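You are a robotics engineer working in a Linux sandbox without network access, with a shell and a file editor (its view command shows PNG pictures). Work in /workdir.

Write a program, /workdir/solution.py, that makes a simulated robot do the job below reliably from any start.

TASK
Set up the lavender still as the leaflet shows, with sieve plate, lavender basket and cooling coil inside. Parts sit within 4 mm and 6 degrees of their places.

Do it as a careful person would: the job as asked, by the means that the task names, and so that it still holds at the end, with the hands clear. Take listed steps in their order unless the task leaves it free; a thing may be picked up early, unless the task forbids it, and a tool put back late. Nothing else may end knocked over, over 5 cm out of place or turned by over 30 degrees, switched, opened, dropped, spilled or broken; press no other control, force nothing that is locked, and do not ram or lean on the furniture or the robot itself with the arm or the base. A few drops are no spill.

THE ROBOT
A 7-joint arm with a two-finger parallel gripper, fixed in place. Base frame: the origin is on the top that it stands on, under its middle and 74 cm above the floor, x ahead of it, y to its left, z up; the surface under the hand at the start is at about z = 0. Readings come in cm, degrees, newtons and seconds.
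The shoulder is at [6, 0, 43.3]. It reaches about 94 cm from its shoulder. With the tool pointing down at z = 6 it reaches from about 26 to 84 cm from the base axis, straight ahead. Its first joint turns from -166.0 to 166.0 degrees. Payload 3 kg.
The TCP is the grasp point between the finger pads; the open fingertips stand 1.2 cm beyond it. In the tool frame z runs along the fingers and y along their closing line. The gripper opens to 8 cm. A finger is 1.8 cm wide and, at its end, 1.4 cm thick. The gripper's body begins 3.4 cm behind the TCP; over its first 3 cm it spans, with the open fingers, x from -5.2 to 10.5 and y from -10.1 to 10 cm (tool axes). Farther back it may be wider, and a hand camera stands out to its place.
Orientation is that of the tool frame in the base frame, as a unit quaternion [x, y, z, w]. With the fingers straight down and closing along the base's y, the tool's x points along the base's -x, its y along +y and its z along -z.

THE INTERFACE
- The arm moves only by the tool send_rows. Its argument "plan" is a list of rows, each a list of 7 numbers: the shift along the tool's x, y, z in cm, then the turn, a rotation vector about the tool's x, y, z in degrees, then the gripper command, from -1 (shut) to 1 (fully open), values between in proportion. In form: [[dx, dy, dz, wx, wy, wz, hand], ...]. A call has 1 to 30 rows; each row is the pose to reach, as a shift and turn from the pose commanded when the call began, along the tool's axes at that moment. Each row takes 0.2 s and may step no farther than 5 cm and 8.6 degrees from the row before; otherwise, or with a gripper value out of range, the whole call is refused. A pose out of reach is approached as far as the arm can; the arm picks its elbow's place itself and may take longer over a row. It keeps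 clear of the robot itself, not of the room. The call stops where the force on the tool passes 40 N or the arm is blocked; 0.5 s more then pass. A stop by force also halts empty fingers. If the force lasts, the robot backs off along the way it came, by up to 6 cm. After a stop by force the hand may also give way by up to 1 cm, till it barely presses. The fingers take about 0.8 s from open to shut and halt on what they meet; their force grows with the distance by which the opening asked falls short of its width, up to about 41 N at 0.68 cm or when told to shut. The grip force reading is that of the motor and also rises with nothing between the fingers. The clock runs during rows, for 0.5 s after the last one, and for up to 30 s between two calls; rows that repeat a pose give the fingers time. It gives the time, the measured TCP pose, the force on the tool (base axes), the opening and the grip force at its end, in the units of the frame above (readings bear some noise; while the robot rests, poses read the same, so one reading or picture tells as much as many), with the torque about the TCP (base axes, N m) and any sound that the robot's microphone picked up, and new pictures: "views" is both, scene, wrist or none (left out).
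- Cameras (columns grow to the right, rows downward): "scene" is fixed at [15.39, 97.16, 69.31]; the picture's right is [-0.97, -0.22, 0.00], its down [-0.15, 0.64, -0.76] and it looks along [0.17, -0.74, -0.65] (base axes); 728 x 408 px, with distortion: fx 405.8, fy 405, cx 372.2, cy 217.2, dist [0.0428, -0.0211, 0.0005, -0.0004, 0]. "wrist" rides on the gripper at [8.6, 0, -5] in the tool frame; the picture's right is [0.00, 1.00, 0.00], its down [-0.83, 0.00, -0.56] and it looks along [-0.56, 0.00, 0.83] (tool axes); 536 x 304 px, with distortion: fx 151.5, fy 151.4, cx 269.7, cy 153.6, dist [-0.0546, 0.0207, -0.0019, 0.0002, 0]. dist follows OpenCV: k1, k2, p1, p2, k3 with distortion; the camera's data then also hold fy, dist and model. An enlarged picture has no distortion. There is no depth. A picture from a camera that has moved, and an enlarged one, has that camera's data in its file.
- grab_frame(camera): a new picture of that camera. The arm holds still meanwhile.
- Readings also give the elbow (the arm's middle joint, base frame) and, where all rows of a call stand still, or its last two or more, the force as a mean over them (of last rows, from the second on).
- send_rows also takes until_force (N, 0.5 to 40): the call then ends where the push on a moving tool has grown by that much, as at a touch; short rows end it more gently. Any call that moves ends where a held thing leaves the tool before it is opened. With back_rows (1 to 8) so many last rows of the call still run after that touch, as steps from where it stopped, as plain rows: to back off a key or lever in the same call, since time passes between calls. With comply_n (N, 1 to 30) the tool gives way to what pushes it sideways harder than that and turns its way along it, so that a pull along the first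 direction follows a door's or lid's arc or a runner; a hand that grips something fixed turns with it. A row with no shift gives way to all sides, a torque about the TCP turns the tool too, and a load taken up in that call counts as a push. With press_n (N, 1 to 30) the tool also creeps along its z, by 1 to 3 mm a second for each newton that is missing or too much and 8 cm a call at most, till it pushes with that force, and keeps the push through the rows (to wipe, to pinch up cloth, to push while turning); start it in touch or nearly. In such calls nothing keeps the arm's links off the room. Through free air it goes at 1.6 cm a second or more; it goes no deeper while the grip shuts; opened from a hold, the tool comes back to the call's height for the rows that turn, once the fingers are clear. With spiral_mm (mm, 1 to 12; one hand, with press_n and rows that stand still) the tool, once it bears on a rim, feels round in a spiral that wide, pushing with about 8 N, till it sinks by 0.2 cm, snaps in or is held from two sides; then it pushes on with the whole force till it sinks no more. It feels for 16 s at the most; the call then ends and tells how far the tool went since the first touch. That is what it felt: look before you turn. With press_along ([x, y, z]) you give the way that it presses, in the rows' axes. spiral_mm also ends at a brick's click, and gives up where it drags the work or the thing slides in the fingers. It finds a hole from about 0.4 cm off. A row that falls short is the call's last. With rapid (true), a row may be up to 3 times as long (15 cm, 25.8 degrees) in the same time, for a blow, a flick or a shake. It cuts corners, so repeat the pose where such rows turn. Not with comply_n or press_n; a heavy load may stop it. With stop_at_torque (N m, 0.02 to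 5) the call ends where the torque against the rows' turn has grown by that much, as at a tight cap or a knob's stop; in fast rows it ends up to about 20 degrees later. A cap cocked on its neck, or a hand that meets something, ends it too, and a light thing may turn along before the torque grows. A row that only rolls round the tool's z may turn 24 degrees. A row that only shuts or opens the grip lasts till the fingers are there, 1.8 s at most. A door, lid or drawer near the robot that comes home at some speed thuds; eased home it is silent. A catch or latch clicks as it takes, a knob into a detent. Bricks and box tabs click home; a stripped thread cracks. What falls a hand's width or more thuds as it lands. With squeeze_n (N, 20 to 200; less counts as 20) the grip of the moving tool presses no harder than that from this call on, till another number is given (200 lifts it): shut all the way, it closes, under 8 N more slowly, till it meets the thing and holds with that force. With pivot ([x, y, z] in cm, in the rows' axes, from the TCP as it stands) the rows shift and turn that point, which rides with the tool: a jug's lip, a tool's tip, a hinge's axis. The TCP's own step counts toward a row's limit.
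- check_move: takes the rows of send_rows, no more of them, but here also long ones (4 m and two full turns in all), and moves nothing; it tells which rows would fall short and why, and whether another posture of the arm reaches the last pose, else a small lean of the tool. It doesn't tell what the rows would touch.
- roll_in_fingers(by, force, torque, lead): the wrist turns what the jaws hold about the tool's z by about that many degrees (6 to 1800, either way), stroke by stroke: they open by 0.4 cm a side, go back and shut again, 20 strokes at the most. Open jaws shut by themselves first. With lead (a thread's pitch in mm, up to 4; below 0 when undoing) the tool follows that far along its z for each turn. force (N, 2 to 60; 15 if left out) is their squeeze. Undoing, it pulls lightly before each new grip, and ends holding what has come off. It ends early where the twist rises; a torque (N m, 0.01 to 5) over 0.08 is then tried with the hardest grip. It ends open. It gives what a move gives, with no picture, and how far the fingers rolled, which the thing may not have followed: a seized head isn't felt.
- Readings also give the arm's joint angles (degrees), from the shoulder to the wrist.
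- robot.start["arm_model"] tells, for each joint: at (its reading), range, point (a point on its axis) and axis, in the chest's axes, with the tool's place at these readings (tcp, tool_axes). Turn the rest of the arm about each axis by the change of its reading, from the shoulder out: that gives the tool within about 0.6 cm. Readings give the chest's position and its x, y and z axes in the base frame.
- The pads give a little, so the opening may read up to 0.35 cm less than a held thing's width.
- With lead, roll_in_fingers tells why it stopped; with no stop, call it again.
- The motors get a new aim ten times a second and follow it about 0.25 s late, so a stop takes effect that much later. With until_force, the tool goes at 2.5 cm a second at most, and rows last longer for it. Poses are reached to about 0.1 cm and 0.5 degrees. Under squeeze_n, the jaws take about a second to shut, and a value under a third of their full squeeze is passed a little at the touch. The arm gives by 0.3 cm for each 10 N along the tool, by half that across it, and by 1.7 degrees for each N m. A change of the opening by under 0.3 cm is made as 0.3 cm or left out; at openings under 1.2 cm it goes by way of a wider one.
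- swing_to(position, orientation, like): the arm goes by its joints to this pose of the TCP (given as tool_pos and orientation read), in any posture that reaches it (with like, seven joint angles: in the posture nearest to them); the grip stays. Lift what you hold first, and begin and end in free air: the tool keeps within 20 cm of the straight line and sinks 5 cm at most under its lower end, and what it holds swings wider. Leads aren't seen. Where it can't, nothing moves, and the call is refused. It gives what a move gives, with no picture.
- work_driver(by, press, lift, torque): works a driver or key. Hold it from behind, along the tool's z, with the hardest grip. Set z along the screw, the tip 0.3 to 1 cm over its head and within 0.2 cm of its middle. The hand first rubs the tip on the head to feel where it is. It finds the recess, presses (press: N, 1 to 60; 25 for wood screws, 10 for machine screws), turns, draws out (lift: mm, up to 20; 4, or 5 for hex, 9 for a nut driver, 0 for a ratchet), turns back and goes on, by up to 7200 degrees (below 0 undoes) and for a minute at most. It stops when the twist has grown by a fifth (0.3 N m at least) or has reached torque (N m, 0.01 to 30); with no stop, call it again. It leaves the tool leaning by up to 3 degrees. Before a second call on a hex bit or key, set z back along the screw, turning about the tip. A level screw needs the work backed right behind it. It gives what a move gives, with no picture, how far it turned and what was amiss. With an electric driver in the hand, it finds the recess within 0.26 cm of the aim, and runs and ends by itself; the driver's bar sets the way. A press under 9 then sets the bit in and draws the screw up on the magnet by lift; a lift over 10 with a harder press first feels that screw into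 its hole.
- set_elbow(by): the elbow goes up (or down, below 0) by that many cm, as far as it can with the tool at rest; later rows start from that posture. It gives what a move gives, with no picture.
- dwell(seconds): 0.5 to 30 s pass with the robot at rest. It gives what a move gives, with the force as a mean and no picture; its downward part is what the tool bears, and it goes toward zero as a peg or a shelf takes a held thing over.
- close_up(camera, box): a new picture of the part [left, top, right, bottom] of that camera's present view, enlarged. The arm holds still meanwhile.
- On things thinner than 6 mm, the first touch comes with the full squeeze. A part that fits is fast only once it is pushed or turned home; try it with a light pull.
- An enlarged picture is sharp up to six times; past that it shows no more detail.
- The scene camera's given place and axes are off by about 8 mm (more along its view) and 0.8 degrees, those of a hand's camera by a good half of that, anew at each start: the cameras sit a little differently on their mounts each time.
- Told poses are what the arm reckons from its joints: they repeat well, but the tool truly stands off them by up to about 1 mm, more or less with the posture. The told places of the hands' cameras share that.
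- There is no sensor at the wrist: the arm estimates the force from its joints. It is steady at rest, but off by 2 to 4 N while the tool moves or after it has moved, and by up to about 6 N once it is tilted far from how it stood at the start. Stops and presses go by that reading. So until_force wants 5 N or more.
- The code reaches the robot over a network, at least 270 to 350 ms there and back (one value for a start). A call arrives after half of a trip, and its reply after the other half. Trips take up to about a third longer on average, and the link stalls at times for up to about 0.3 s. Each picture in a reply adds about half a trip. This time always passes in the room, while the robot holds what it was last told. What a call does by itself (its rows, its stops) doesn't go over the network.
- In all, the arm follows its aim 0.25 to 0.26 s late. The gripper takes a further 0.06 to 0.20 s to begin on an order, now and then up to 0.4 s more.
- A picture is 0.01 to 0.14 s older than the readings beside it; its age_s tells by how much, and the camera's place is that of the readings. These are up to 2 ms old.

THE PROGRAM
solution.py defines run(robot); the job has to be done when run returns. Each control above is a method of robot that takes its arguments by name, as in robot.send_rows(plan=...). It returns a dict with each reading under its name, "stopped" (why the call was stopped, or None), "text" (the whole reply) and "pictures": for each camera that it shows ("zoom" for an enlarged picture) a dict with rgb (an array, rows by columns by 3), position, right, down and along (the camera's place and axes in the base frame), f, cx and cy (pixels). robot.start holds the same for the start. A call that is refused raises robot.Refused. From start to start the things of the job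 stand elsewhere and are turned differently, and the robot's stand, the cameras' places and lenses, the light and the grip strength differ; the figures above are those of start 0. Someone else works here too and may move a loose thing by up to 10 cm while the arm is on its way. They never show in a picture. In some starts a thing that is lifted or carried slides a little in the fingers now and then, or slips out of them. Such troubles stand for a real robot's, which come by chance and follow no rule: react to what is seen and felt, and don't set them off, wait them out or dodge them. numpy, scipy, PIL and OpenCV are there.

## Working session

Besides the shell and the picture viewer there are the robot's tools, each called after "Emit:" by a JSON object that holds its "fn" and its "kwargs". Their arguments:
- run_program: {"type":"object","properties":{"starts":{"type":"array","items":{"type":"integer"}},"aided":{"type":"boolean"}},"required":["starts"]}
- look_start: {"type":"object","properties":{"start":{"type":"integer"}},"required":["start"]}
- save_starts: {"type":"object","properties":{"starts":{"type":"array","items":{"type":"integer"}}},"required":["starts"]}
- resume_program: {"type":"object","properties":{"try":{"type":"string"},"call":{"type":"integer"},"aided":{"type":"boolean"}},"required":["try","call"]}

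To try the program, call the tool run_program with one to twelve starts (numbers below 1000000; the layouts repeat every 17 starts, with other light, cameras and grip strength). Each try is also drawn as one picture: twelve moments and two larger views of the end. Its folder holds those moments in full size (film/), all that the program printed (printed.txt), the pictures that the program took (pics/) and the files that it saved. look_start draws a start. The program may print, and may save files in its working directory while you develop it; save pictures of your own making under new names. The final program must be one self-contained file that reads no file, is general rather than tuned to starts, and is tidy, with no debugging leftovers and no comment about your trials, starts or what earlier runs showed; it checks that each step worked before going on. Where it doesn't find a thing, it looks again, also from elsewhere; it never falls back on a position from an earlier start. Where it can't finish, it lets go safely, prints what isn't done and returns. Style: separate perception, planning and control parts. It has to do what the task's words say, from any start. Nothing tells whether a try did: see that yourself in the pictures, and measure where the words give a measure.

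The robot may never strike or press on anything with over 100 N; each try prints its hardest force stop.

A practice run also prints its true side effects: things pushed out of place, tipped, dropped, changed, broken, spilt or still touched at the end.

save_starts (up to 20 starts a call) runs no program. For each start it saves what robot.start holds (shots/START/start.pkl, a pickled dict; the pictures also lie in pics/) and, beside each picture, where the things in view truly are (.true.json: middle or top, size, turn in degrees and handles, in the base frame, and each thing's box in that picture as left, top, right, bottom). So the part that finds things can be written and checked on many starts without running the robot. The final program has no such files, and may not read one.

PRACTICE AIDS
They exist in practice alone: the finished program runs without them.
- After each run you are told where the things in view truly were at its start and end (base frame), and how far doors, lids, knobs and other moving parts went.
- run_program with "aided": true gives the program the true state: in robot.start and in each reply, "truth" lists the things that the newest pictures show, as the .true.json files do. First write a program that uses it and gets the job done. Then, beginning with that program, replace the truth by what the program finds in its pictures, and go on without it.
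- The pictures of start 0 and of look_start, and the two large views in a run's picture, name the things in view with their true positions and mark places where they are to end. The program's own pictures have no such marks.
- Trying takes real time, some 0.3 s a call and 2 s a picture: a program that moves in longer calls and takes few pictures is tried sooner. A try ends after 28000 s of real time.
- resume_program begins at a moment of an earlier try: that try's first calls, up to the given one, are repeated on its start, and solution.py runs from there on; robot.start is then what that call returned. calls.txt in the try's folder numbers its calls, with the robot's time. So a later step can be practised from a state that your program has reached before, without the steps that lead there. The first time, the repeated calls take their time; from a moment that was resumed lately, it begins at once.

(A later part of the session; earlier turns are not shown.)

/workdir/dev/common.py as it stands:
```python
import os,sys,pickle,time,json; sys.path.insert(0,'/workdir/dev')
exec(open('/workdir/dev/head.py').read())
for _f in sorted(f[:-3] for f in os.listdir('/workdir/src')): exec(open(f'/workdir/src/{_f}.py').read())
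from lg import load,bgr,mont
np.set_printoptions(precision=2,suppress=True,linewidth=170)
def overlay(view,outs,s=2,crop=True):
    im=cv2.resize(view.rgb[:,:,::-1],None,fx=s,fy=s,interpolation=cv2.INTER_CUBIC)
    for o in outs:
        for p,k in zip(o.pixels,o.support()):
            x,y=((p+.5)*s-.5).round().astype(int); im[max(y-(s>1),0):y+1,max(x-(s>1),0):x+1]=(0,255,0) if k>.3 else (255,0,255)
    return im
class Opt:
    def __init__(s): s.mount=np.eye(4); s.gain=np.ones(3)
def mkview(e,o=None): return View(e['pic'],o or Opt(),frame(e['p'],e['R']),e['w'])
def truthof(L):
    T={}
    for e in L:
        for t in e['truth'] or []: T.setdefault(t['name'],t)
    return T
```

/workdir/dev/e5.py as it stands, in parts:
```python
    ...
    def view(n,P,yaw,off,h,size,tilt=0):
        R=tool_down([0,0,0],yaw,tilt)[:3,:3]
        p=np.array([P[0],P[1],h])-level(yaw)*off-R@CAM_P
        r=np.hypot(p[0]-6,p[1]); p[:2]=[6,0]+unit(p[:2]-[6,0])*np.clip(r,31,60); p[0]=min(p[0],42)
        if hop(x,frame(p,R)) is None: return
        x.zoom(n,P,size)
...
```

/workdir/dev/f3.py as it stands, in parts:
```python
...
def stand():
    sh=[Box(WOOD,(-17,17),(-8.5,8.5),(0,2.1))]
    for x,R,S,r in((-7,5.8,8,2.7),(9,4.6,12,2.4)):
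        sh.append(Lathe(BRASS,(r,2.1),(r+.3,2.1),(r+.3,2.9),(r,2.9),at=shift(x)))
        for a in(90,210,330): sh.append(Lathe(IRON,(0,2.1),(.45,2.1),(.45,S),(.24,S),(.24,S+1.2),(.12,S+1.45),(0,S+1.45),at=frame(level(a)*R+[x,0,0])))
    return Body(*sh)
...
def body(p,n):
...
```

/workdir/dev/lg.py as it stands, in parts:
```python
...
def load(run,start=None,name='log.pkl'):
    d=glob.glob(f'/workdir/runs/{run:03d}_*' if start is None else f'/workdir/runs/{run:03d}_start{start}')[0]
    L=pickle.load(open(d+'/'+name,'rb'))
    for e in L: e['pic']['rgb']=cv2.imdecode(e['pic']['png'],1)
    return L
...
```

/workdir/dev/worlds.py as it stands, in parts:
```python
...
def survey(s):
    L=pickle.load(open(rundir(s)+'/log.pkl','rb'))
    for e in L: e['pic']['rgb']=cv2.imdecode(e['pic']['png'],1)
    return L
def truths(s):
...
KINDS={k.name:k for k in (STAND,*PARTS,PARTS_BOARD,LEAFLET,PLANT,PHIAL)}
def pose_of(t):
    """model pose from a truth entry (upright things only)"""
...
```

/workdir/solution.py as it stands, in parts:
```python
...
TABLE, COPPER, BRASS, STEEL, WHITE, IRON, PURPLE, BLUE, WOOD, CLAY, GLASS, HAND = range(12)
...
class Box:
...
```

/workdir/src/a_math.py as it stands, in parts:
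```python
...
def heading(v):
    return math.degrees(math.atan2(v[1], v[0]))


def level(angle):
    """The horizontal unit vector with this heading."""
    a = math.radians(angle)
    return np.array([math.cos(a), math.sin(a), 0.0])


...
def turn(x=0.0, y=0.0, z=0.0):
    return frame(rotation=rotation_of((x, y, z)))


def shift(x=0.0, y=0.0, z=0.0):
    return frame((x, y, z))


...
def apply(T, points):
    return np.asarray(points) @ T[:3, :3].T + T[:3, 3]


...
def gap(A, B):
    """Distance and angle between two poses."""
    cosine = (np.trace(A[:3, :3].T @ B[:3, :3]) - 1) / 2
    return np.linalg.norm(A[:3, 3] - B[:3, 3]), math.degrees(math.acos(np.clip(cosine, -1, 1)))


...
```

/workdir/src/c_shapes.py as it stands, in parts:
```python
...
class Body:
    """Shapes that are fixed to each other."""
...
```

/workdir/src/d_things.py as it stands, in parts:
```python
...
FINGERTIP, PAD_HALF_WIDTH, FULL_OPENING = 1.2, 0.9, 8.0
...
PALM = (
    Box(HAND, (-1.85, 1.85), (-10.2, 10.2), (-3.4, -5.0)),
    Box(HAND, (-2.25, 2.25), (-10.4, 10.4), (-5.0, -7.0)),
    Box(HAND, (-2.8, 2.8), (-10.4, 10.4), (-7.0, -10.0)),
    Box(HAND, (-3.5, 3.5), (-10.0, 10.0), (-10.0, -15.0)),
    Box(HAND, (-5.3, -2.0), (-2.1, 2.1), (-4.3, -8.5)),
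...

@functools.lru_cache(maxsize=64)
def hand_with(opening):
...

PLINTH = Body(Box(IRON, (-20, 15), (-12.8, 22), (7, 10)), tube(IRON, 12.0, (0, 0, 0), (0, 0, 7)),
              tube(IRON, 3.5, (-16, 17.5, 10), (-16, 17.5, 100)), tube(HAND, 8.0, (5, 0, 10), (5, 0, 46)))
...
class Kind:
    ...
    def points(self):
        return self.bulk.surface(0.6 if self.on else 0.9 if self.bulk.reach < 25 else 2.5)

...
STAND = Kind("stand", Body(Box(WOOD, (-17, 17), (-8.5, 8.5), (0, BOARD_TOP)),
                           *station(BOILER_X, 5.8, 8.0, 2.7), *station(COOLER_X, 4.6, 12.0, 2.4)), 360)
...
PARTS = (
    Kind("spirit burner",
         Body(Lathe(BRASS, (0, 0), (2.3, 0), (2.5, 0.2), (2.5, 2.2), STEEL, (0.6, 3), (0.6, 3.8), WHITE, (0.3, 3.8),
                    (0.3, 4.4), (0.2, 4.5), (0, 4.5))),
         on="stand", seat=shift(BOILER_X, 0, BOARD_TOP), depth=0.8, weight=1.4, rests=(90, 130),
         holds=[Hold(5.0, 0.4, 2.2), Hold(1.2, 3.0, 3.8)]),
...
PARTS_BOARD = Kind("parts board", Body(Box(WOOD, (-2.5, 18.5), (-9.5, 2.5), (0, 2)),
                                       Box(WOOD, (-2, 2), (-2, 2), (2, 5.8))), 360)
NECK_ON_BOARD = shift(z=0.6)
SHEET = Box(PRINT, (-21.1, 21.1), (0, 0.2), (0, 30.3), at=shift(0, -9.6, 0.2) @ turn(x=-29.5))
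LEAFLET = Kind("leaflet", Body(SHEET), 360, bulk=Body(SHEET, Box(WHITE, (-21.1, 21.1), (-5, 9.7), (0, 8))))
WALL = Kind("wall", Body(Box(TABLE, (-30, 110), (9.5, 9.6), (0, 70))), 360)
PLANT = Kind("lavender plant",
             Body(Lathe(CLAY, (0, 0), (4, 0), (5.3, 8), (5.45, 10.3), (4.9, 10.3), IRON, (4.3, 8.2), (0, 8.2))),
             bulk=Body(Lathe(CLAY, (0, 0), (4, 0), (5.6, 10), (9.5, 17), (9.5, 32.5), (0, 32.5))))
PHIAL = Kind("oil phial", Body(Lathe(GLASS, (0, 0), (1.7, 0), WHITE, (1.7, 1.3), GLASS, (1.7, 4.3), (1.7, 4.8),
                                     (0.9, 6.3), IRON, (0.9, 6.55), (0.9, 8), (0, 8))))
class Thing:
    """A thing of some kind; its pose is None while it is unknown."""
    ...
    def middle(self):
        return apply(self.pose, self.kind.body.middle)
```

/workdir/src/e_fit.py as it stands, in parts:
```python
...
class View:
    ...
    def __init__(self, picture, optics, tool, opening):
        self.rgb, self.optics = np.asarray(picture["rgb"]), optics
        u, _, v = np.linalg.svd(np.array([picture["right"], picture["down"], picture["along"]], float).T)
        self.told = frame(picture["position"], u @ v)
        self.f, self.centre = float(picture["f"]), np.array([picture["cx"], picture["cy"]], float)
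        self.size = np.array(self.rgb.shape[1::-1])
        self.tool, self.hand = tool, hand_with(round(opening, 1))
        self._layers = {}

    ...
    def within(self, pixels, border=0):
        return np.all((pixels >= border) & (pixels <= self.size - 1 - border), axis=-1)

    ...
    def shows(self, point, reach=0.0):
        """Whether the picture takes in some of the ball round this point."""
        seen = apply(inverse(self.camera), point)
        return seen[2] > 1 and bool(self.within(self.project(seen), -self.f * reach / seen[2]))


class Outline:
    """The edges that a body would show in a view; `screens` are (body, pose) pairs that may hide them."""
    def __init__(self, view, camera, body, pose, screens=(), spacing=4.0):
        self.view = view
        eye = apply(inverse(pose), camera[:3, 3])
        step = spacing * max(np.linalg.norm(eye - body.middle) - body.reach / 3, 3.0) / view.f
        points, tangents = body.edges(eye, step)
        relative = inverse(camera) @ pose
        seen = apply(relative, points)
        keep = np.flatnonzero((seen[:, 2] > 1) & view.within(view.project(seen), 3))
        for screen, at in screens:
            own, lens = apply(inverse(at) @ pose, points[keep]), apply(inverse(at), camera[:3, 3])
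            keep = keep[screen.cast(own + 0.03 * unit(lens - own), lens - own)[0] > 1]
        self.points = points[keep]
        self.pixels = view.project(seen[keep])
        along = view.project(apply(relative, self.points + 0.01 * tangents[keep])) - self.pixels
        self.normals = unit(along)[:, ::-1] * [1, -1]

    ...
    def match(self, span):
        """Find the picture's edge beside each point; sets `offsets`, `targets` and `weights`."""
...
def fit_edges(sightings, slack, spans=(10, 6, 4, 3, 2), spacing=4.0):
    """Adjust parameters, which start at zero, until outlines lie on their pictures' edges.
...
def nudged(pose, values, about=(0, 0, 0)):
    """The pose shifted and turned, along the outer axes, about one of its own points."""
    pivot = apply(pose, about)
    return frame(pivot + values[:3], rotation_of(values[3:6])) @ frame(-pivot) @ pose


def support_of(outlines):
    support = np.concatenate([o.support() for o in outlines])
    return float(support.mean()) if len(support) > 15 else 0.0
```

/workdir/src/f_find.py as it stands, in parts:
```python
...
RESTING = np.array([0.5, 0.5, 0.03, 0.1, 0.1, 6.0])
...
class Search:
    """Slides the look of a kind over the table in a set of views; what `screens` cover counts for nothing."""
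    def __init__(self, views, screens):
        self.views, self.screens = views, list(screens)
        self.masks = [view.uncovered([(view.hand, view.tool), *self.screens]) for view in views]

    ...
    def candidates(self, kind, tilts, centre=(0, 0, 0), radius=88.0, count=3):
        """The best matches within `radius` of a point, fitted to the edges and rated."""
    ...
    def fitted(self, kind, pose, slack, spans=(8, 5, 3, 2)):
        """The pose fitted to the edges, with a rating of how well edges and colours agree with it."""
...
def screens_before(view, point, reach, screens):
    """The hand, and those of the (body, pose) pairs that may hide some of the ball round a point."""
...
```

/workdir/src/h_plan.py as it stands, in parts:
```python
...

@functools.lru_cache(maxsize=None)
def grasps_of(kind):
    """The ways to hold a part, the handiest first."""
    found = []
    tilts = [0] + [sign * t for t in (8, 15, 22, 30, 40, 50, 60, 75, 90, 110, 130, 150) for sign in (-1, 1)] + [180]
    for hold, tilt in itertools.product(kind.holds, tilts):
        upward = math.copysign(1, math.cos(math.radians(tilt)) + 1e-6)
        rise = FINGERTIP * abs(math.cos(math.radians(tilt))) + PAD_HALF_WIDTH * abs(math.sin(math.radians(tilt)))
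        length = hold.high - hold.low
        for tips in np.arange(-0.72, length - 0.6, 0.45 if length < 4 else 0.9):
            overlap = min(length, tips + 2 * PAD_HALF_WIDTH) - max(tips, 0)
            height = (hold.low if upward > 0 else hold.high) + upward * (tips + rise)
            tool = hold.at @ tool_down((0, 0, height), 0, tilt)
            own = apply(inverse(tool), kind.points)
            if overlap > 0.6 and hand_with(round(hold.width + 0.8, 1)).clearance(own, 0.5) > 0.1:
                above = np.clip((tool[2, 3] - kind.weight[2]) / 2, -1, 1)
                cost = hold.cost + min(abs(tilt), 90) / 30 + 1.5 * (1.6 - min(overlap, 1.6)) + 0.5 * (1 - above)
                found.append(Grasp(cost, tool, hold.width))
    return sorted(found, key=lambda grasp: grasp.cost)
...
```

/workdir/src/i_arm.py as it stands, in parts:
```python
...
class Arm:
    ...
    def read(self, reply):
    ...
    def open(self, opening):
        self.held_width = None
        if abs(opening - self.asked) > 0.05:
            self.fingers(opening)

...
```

```bash
cd /workdir && python3 - <<'E'
p='/workdir/src/d_things.py'; s=open(p).read()
a=s.index('@functools.lru_cache(maxsize=64)'); b=s.index('PLINTH = ')
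s=s[:a]+'''@functools.lru_cache(maxsize=None)
def fingers_at(opening):
    """The fingers in the tool's frame when they are this far apart."""
    boxes = []
    for side in (0, 180):
        at = turn(z=side) @ shift(y=opening / 2)
        boxes += [Box(HAND, (-0.9, 0.9), (0, 1.45), (-0.7, FINGERTIP), at=at),
                  Box(HAND, (-1.0, 1.0), (-0.55, 0), (-2.2, 0), at=at @ shift(0, 1.45, -0.6) @ turn(x=33)),
                  Box(HAND, (-1.05, 1.05), (1.1, 2.65), (-3.4, -2.2), at=at)]
    return Body(*boxes)


@functools.lru_cache(maxsize=None)
def hand_with(opening):
    return Body(*fingers_at(opening).shapes, *PALM)


'''+s[b:]
open(p,'w').write(s)
p='/workdir/src/e_fit.py'; s=open(p).read()
s=s.replace("self.tool, self.hand = tool, hand_with(round(opening, 1))","self.tool, self.fingers = tool, fingers_at(round(opening, 1))")
s=s.replace('''def support_of(outlines):
    support = np.concatenate([o.support() for o in outlines])
    return float(support.mean()) if len(support) > 15 else 0.0
''','''def support_of(outlines):
    """The share of the outlines that the pictures bear out; it is less where little of the body is in view."""
    support = np.concatenate([o.support() for o in outlines])
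    return float(support.sum() / (len(support) + 0.2 * max(o.whole for o in outlines) + 1))
''')
s=s.replace("        self.points = points[keep]\n","        self.points, self.whole = points[keep], len(points)\n")
open(p,'w').write(s)
p='/workdir/src/f_find.py'; s=open(p).read()
s=s.replace("view.hand","view.fingers")
open(p,'w').write(s)
E
cat > dev/d2.py <<'E'
from worlds import *
S=pickle.load(open('c1.pkl','rb'))
def calibrate(o,V,pose,spans=(10,6,4,3,2)):
    m0=o.mount
    V=[v for v in V if v.shows(pose[:3,3],12)]
    def sight(x):
        M=m0@nudged(np.eye(4),x[6:]); P=nudged(pose,x[:6])
        return [(v,v.told@M,STAND.body,P,[(v.fingers,v.tool),(PLINTH,np.eye(4))]) for v in V]
    x,O=fit_edges(sight,[*RESTING*2,.5,.5,.5,.4,.4,.4],spans)
    o.mount=m0@nudged(np.eye(4),x[6:]); return nudged(pose,x[:6]),x,O
if __name__=='__main__':
  M={}
  for s in range(17):
    o=Opt(); o.gain=175/S[s]
    V=[mkview(e,o) for e in survey(s)]; T=truths(s)
    p0=pose_of([t for t in T if t['name']=='still stand'][0])
    p,x,O=calibrate(o,V,p0)
    M[s]=o.mount
    se=Search(V,[(PLINTH,np.eye(4))]); r=[]
    for t in T:
        k=KINDS[t['name']]; p=pose_of(t)
        if p is not None and k.on: f=se.fitted(k,p,RESTING); r.append((f.score,gap(p,f.pose)[0]))
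    r=np.array(r)
    print(s,x[[0,1,5]],x[6:],round(support_of(O),2),'score',np.sort(r[:,0])[[0,1,6]],'err',np.sort(r[:,1])[[6,-1]])
  pickle.dump(M,open('d2.pkl','wb'))
E
cd dev && python3 d2.py
```

```text
0 [-0.02  0.03  0.47] [ 0.06 -0.25 -0.06 -0.05  0.33  0.12] 0.83 score [0.54 0.6  0.71] err [0.25 0.42]
1 [ 0.09 -0.14  0.3 ] [ 0.18  0.18 -0.63 -0.09  0.56  0.25] 0.81 score [0.34 0.49 0.71] err [0.14 0.36]
2 [-0.05 -0.1  -0.01] [ 0.3   0.26  0.27 -0.31  0.18  0.18] 0.79 score [0.53 0.56 0.71] err [0.19 0.36]
3 [0.05 0.01 0.21] [ 0.24  0.38 -0.33 -0.45 -0.27  0.03] 0.81 score [0.49 0.55 0.72] err [0.12 0.21]
4 [ 0.08 -0.01  0.27] [-0.12 -0.31  0.64  0.15 -0.28 -0.14] 0.82 score [0.58 0.6  0.69] err [0.13 0.23]
5 [0.1  0.28 0.  ] [-0.43  0.    0.2  -0.19  0.2  -0.1 ] 0.83 score [0.49 0.54 0.71] err [0.38 0.76]
6 [-0.05 -0.02 -0.18] [-0.37  0.16 -0.66  0.19 -0.1  -0.2 ] 0.8 score [0.53 0.56 0.67] err [0.13 0.28]
7 [-0.04  0.08  0.14] [ 0.08 -0.34  0.15  0.   -0.16 -0.  ] 0.83 score [0.56 0.56 0.7 ] err [0.2  0.35]
8 [-0.03  0.   -0.43] [ 0.18  0.44 -0.49 -0.43 -0.26  0.01] 0.82 score [0.52 0.55 0.72] err [0.14 0.31]
9 [-0.1  -0.08  0.67] [-0.15  0.07  0.34 -0.19 -0.19 -0.13] 0.83 score [0.49 0.52 0.65] err [0.15 0.4 ]
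10 [-0.42  0.17 -0.03] [ 0.19 -0.37  0.67 -0.19  0.32  0.19] 0.71 score [0.37 0.4  0.46] err [0.37 0.68]
11 [0.15 0.17 0.68] [-0.35  0.34  0.35 -0.26 -0.03 -0.16] 0.82 score [0.52 0.57 0.68] err [0.29 0.41]
12 [-0.1  -0.09 -0.03] [ 0.08  0.12 -0.28 -0.12  0.49  0.16] 0.8 score [0.57 0.61 0.69] err [0.12 0.19]
13 [-0.08  0.08  0.42] [-0.01  0.15 -0.02 -0.11 -0.14 -0.05] 0.83 score [0.45 0.48 0.64] err [0.09 0.19]
14 [-0.16  0.17  0.68] [ 0.07  0.01  0.49 -0.18  0.18  0.11] 0.78 score [0.54 0.57 0.65] err [0.32 0.5 ]
15 [ 0.2  -0.08 -0.01] [-0.23 -0.21 -0.22  0.2  -0.18 -0.17] 0.82 score [0.58 0.61 0.73] err [0.29 0.34]
16 [-0.09 -0.11 -0.45] [ 0.15  0.25  0.2  -0.11  0.24  0.13] 0.84 score [0.52 0.57 0.64] err [0.1  0.28]
```

```bash
cd /workdir && cat > src/g_scene.py <<'E'
# ======================================================================
# Perception: what stands where on the table
# ======================================================================

PLAUSIBLE, CONVINCING = 0.3, 0.5


class Optics:
    """What is learnt about the hand camera: the colour balance, and how it truly sits on its mount."""

    def __init__(self):
        self.gain, self.mount = np.ones(3), np.eye(4)

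    def balance(self, views):
        """Take the commonest colour near the robot, the table's, for a neutral grey."""
        ground = np.array([level(a) * r for a in range(-70, 71, 2) for r in range(22, 56, 2)])
        colours = []
        for view in views:
            pixels = view.pixels(ground)
            column, row = pixels[view.within(pixels)].astype(int).T
            colours.append(view.rgb[row, column].astype(float))
        colours = np.concatenate(colours)
        self.gain = TABLE_GREY / np.median(colours[np.ptp(colours, axis=1) < 0.25 * colours.max(axis=1)], axis=0)

    def calibrate(self, views, stand, screens):
        """Fit the mount and the stand's pose together."""
        sights = [(view, screens_before(view, stand.middle, STAND.body.reach, screens))
                  for view in views if view.shows(stand.middle, 12)]

        def sightings(values):
            mount, pose = self.mount @ nudged(np.eye(4), values[6:]), nudged(stand.pose, values[:6])
            return [(view, view.told @ mount, STAND.body, pose, hiding) for view, hiding in sights]

        values, outlines = fit_edges(sightings, [*RESTING, *[0.5] * 3, *[0.4] * 3], (16, 10, 6, 4, 3, 2))
        self.mount, stand.pose = self.mount @ nudged(np.eye(4), values[6:]), nudged(stand.pose, values[:6])
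        return support_of(outlines)


def footprint(kind, pose):
    return cv2.convexHull(apply(pose, kind.body.corners)[:, :2].astype(np.float32))


def overlap(a, b):
    """Whether two finds or things claim the same piece of the table."""
    a, b = footprint(a.kind, a.pose), footprint(b.kind, b.pose)
    return cv2.intersectConvexConvex(a, b)[0] > 0.25 * min(cv2.contourArea(a), cv2.contourArea(b))


class Scene:
    """The stand, the parts and the other things, as last seen."""

    def __init__(self, optics):
        self.optics, self.stand, self.others = optics, Thing(STAND), []
        self.parts = [Thing(kind) for kind in PARTS]
        self.named = {thing.name: thing for thing in [self.stand, *self.parts]}

    def things(self, *without):
        return [t for t in [self.stand, *self.parts, *self.others] if t.pose is not None and t not in without]

    def screens(self, *without):
        return [(PLINTH, np.eye(4))] + [(t.kind.body, t.pose) for t in self.things(*without) if t.kind is not WALL]

    def search(self, views, *without):
        return Search(views, self.screens(*without))

    def missing(self):
        return [thing for thing in [self.stand, *self.parts] if thing.pose is None]

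    def survey(self, views):
        """Find whatever is still missing in views from above."""
        if self.stand.pose is None:
            self.stand.pose = next((f.pose for f in self.search(views).candidates(STAND, (0,), radius=70)
                                    if f.score > 0.2), None)
            if self.stand.pose is None:
                return
            self.optics.calibrate(views, self.stand, self.screens(self.stand))
        self.find_parts_board(views)
        self.find_leaflet(views)
        self.find_small_things(views)

    def find_parts_board(self, views):
        """The swan neck stands in this board, and tells which way round the board is."""
        neck, search = self.named["swan neck"], self.search(views)
        if neck.pose is None:
            boards = [search.fitted(PARTS_BOARD, nudged(find.pose, (0, 0, 0, 0, 0, half_turn), PARTS_BOARD.body.middle), RESTING)
                      for find in search.candidates(PARTS_BOARD, (0,), count=2) for half_turn in (0, 180)]
            pairs = [(board, search.fitted(neck.kind, board.pose @ NECK_ON_BOARD, RESTING / 2)) for board in boards]
            for board, found in sorted(pairs, key=lambda pair: -pair[0].score - pair[1].score)[:1]:
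                if min(board.score, found.score) > PLAUSIBLE:
                    neck.pose = found.pose
                    self.others.append(Thing(PARTS_BOARD, board.pose))

    def find_leaflet(self, views):
        if not any(thing.kind is LEAFLET for thing in self.others):
            for find in self.search(views).candidates(LEAFLET, (0,), radius=100)[:1]:
                if find.score > PLAUSIBLE:
                    self.others += [Thing(LEAFLET, find.pose), Thing(WALL, find.pose)]

    def find_small_things(self, views):
        """Give each piece of the table to the kind that matches it best; parts may also lie on their sides."""
        wanted = [part for part in self.missing() if part.name != "swan neck"]
        boards = [thing for thing in self.others if thing.kind is PARTS_BOARD]
        search = self.search(views, *boards)
        finds = [find for kind in [part.kind for part in wanted] for find in search.candidates(kind, (0,))]
        finds += [find for kind in (PLANT, PHIAL) for find in search.candidates(kind, (0,), radius=108, count=6)]
        sure = self.assign(finds, CONVINCING)
        search = Search(views, search.screens + [(find.kind.body, find.pose) for find in sure])
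        for part in wanted:
            if not any(find.kind is part.kind for find in sure):
                finds += search.candidates(part.kind, part.kind.rests)
        for find in self.assign(finds, PLAUSIBLE):
            if find.kind.on:
                self.named[find.kind.name].pose = find.pose
            else:
                self.others.append(Thing(find.kind, find.pose))

    def assign(self, finds, least):
        taken = []
        known = [thing for thing in self.things() if thing.kind not in (PARTS_BOARD, LEAFLET, WALL)]
        for find in sorted(finds, key=lambda find: -find.score):
            twice = find.kind.on and any(other.kind is find.kind for other in taken)
            if find.score > least and not twice and not any(overlap(find, other) for other in taken + known):
                taken.append(find)
        return taken
E
cat > dev/d3.py <<'E'
from worlds import *
def detect(s):
    o=Optics(); V=[mkview(e,o) for e in survey(s)]; T=truths(s)
    t0=time.time(); o.balance(V); sc=Scene(o); sc.survey(V); dt=time.time()-t0
    out=[]; errs=[]
    for t in sc.things():
        if t.kind is WALL: continue
        tr=[u for u in T if KINDS[u['name']] is t.kind]
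        e=min([np.linalg.norm(t.middle[:2]-u['centre'][:2]) for u in tr]+[99]) if t.kind is not LEAFLET else min([np.linalg.norm(t.pose[:2,3]-u['centre'][:2]) for u in tr]+[99])
        sc_=sc.search(V,t).fitted(t.kind,t.pose,RESTING/100,(2,)).score
        if t.kind.on and e<1.2: errs.append((round(sc_,2),t.name[:10]))
        else: out.append('%s(%.0f,%.0f|%.0f) s%.2f e%.1f'%(t.name[-7:],*t.middle[:2],heading(t.pose[:3,0]),sc_,e))
    print(s,'%.0fs'%dt,'MISSING' if sc.missing() else '',[t.name for t in sc.missing()],len(errs),sorted(errs)[:2],'; '.join(out),flush=True)
    pickle.dump(dict(things=[(t.name,t.pose) for t in sc.things()],gain=o.gain,mount=o.mount),open(f'/workdir/dev/w{s}.pkl','wb'))
if __name__=='__main__':
    for s in map(int,sys.argv[1:]): detect(s)
E
cd dev && export OMP_NUM_THREADS=1 && (python3 d3.py 0 1 2 3 >/tmp/a 2>&1 & python3 d3.py 10 15 5 8 >/tmp/b 2>&1; wait; cat /tmp/a /tmp/b)
```

```text
0 74s  [] 13 [(np.float64(0.55), 'blue flask'), (np.float64(0.58), 'spirit bur')] stand(28,8|-90) s0.77 e0.0; ge ring(20,43|66) s0.78 e1.4; s board(39,-22|-90) s0.68 e99.0; leaflet(58,44|-90) s0.68 e0.3; l phial(67,8|0) s0.61 e0.1; l phial(68,3|0) s0.59 e5.5; l phial(65,-4|0) s0.58 e0.2; r plant(64,-26|0) s0.57 e0.4; r plant(63,-46|0) s0.50 e20.5
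1 202s  [] 13 [(np.float64(0.43), 'swan neck'), (np.float64(0.46), 'blue flask')] stand(25,-31|-94) s0.76 e0.2; funnel(52,-5|-87) s0.61 e81.4; s board(43,-65|-76) s0.71 e99.0; leaflet(59,3|-90) s0.78 e0.2; l phial(68,-38|0) s0.64 e0.2; l phial(66,-32|0) s0.57 e0.2; l phial(64,-44|0) s0.53 e0.3
2 194s  [] 14 [(np.float64(0.51), 'swan neck'), (np.float64(0.55), 'blue flask')] stand(26,24|-92) s0.74 e0.1; s board(39,-12|-90) s0.64 e0.3; leaflet(59,56|-93) s0.64 e0.3; l phial(65,6|0) s0.62 e0.3; l phial(67,18|0) s0.55 e0.3; l phial(68,12|0) s0.55 e0.2; r plant(63,-36|0) s0.44 e1.5; r plant(64,-16|-0) s0.41 e0.8
3 85s  [] 12 [(np.float64(0.49), 'short colu'), (np.float64(0.5), 'tall coole')] stand(28,16|-74) s0.75 e0.1; ge ring(22,50|-0) s0.72 e1.3; ll ring(27,-12|21) s0.60 e1.3; s board(43,-17|-77) s0.82 e0.1; leaflet(59,46|-87) s0.68 e99.0; l phial(64,1|0) s0.59 e0.0; l phial(67,13|-0) s0.59 e0.1; r plant(63,-21|-0) s0.49 e0.5; r plant(62,-41|0) s0.47 e20.6
10 97s  [] 12 [(np.float64(0.41), 'short colu'), (np.float64(0.45), 'blue flask')] stand(35,8|-174) s0.74 e0.2; ge ring(27,38|28) s0.56 e1.3; ll ring(29,-16|25) s0.55 e1.3; s board(45,-21|-97) s0.65 e99.0; leaflet(59,43|-90) s0.62 e0.3; l phial(68,3|0) s0.47 e5.4; l phial(65,-4|0) s0.46 e11.9; r plant(64,-26|-0) s0.46 e0.3; l phial(67,8|0) s0.45 e0.3; r plant(62,-46|-0) s0.38 e20.3
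15 78s  [] 14 [(np.float64(0.0), 'funnel'), (np.float64(0.57), 'short colu')] stand(28,11|-90) s0.76 e0.2; s board(39,-22|-90) s0.76 e0.2; leaflet(59,48|-90) s0.66 e99.0; l phial(68,2|0) s0.58 e5.8; l phial(65,-4|0) s0.57 e12.2; l phial(67,8|0) s0.55 e0.4; r plant(64,-26|0) s0.53 e0.7; r plant(63,-46|0) s0.47 e20.8
5 75s  [] 13 [(np.float64(0.5), 'short colu'), (np.float64(0.58), 'blue flask')] stand(34,-8|-131) s0.77 e0.3; ge ring(52,-18|19) s0.73 e1.7; s board(19,-36|-134) s0.65 e0.3; l phial(50,-41|0) s0.61 e6.6; l phial(57,-38|0) s0.57 e0.7; r plant(34,-56|0) s0.56 e0.1; l phial(60,-34|0) s0.55 e0.7; r plant(19,-70|-0) s0.44 e20.0
8 71s  [] 13 [(np.float64(0.51), 'short colu'), (np.float64(0.53), 'blue flask')] stand(27,-11|-137) s0.75 e0.0; ll ring(42,-22|51) s0.67 e1.2; s board(14,-44|-123) s0.74 e0.2; leaflet(74,-9|-134) s0.68 e0.1; l phial(53,-41|0) s0.58 e0.1; l phial(43,-48|0) s0.56 e12.3; l phial(49,-46|0) s0.55 e5.6; r plant(26,-63|0) s0.43 e99.0
```

```bash
cd /workdir && ls src dev/w*.pkl
cd dev && cat > t.py <<'E'
from worlds import *
s=int(sys.argv[1]); W=pickle.load(open(f'w{s}.pkl','rb')); o=Optics(); o.gain,o.mount=W['gain'],W['mount']
KINDS['wall']=WALL
ims=[]
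for e in survey(s):
    v=mkview(e,o); ims.append(overlay(v,[Outline(v,v.camera,KINDS[n].body,p).match(2) for n,p in W['things'] if n!='wall' and v.shows(p[:3,3],20)],1))
rows=[np.hstack([ims[k+1],ims[k]]) for k in range(0,12,2)]
cv2.imwrite('/workdir/v/a.png',np.hstack([np.vstack(rows[:3]),np.vstack(rows[3:])]))
E
python3 t.py 1
```

```text
dev/w0.pkl
dev/w1.pkl
dev/w10.pkl
dev/w15.pkl
dev/w2.pkl
dev/w3.pkl
dev/w5.pkl
dev/w8.pkl

src:
a_math.py
b_kin.py
c_shapes.py
d_things.py
e_fit.py
f_find.py
g_scene.py
h_plan.py
i_arm.py
```

View /workdir/v/a.png

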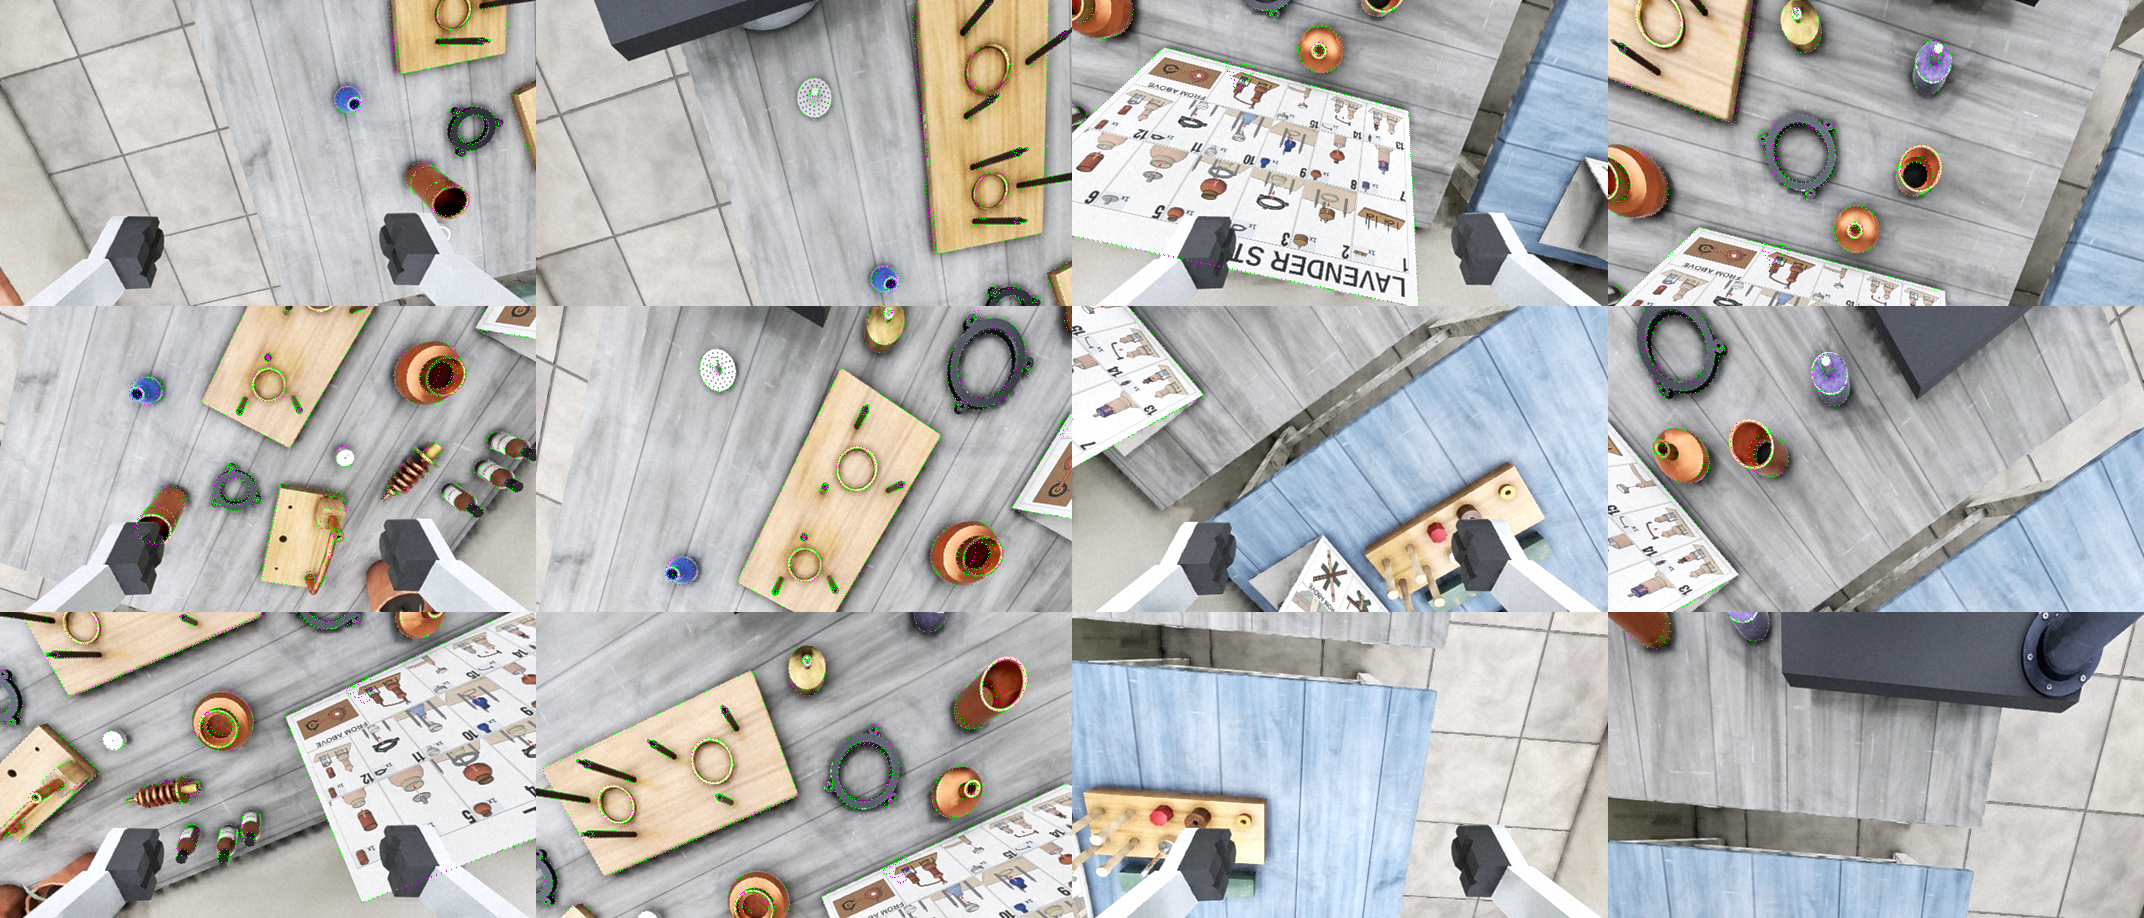

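```bash
cd /workdir/dev && python3 - <<'E'
import cv2,numpy as np
a=cv2.imread('/workdir/v/a.png')
cv2.imwrite('/workdir/v/b.png',np.hstack([cv2.resize(a[0:306,1072:1500],None,fx=2,fy=2),cv2.resize(a[612:918,236:536],None,fx=2,fy=2)]))
E
python3 - <<'E'
from worlds import *
print([t for t in truths(1) if t['name']=='leaflet'], SHEET.corners@SHEET.at[:3,:3].T+SHEET.at[:3,3])
E
```

```text
[{'name': 'leaflet', 'centre': [60.9, 3.0, 13.3], 'size': [42.0, 19.3, 26.5], 'yaw': -90.0, 'tilt': 0, 'foot_top_z': [0.0, 26.5]}] [[-21.1   -9.6    0.2 ]
 [-21.1    5.32  26.57]
 [-21.1   -9.43   0.1 ]
 [-21.1    5.49  26.47]
 [ 21.1   -9.6    0.2 ]
 [ 21.1    5.32  26.57]
 [ 21.1   -9.43   0.1 ]
 [ 21.1    5.49  26.47]]
```

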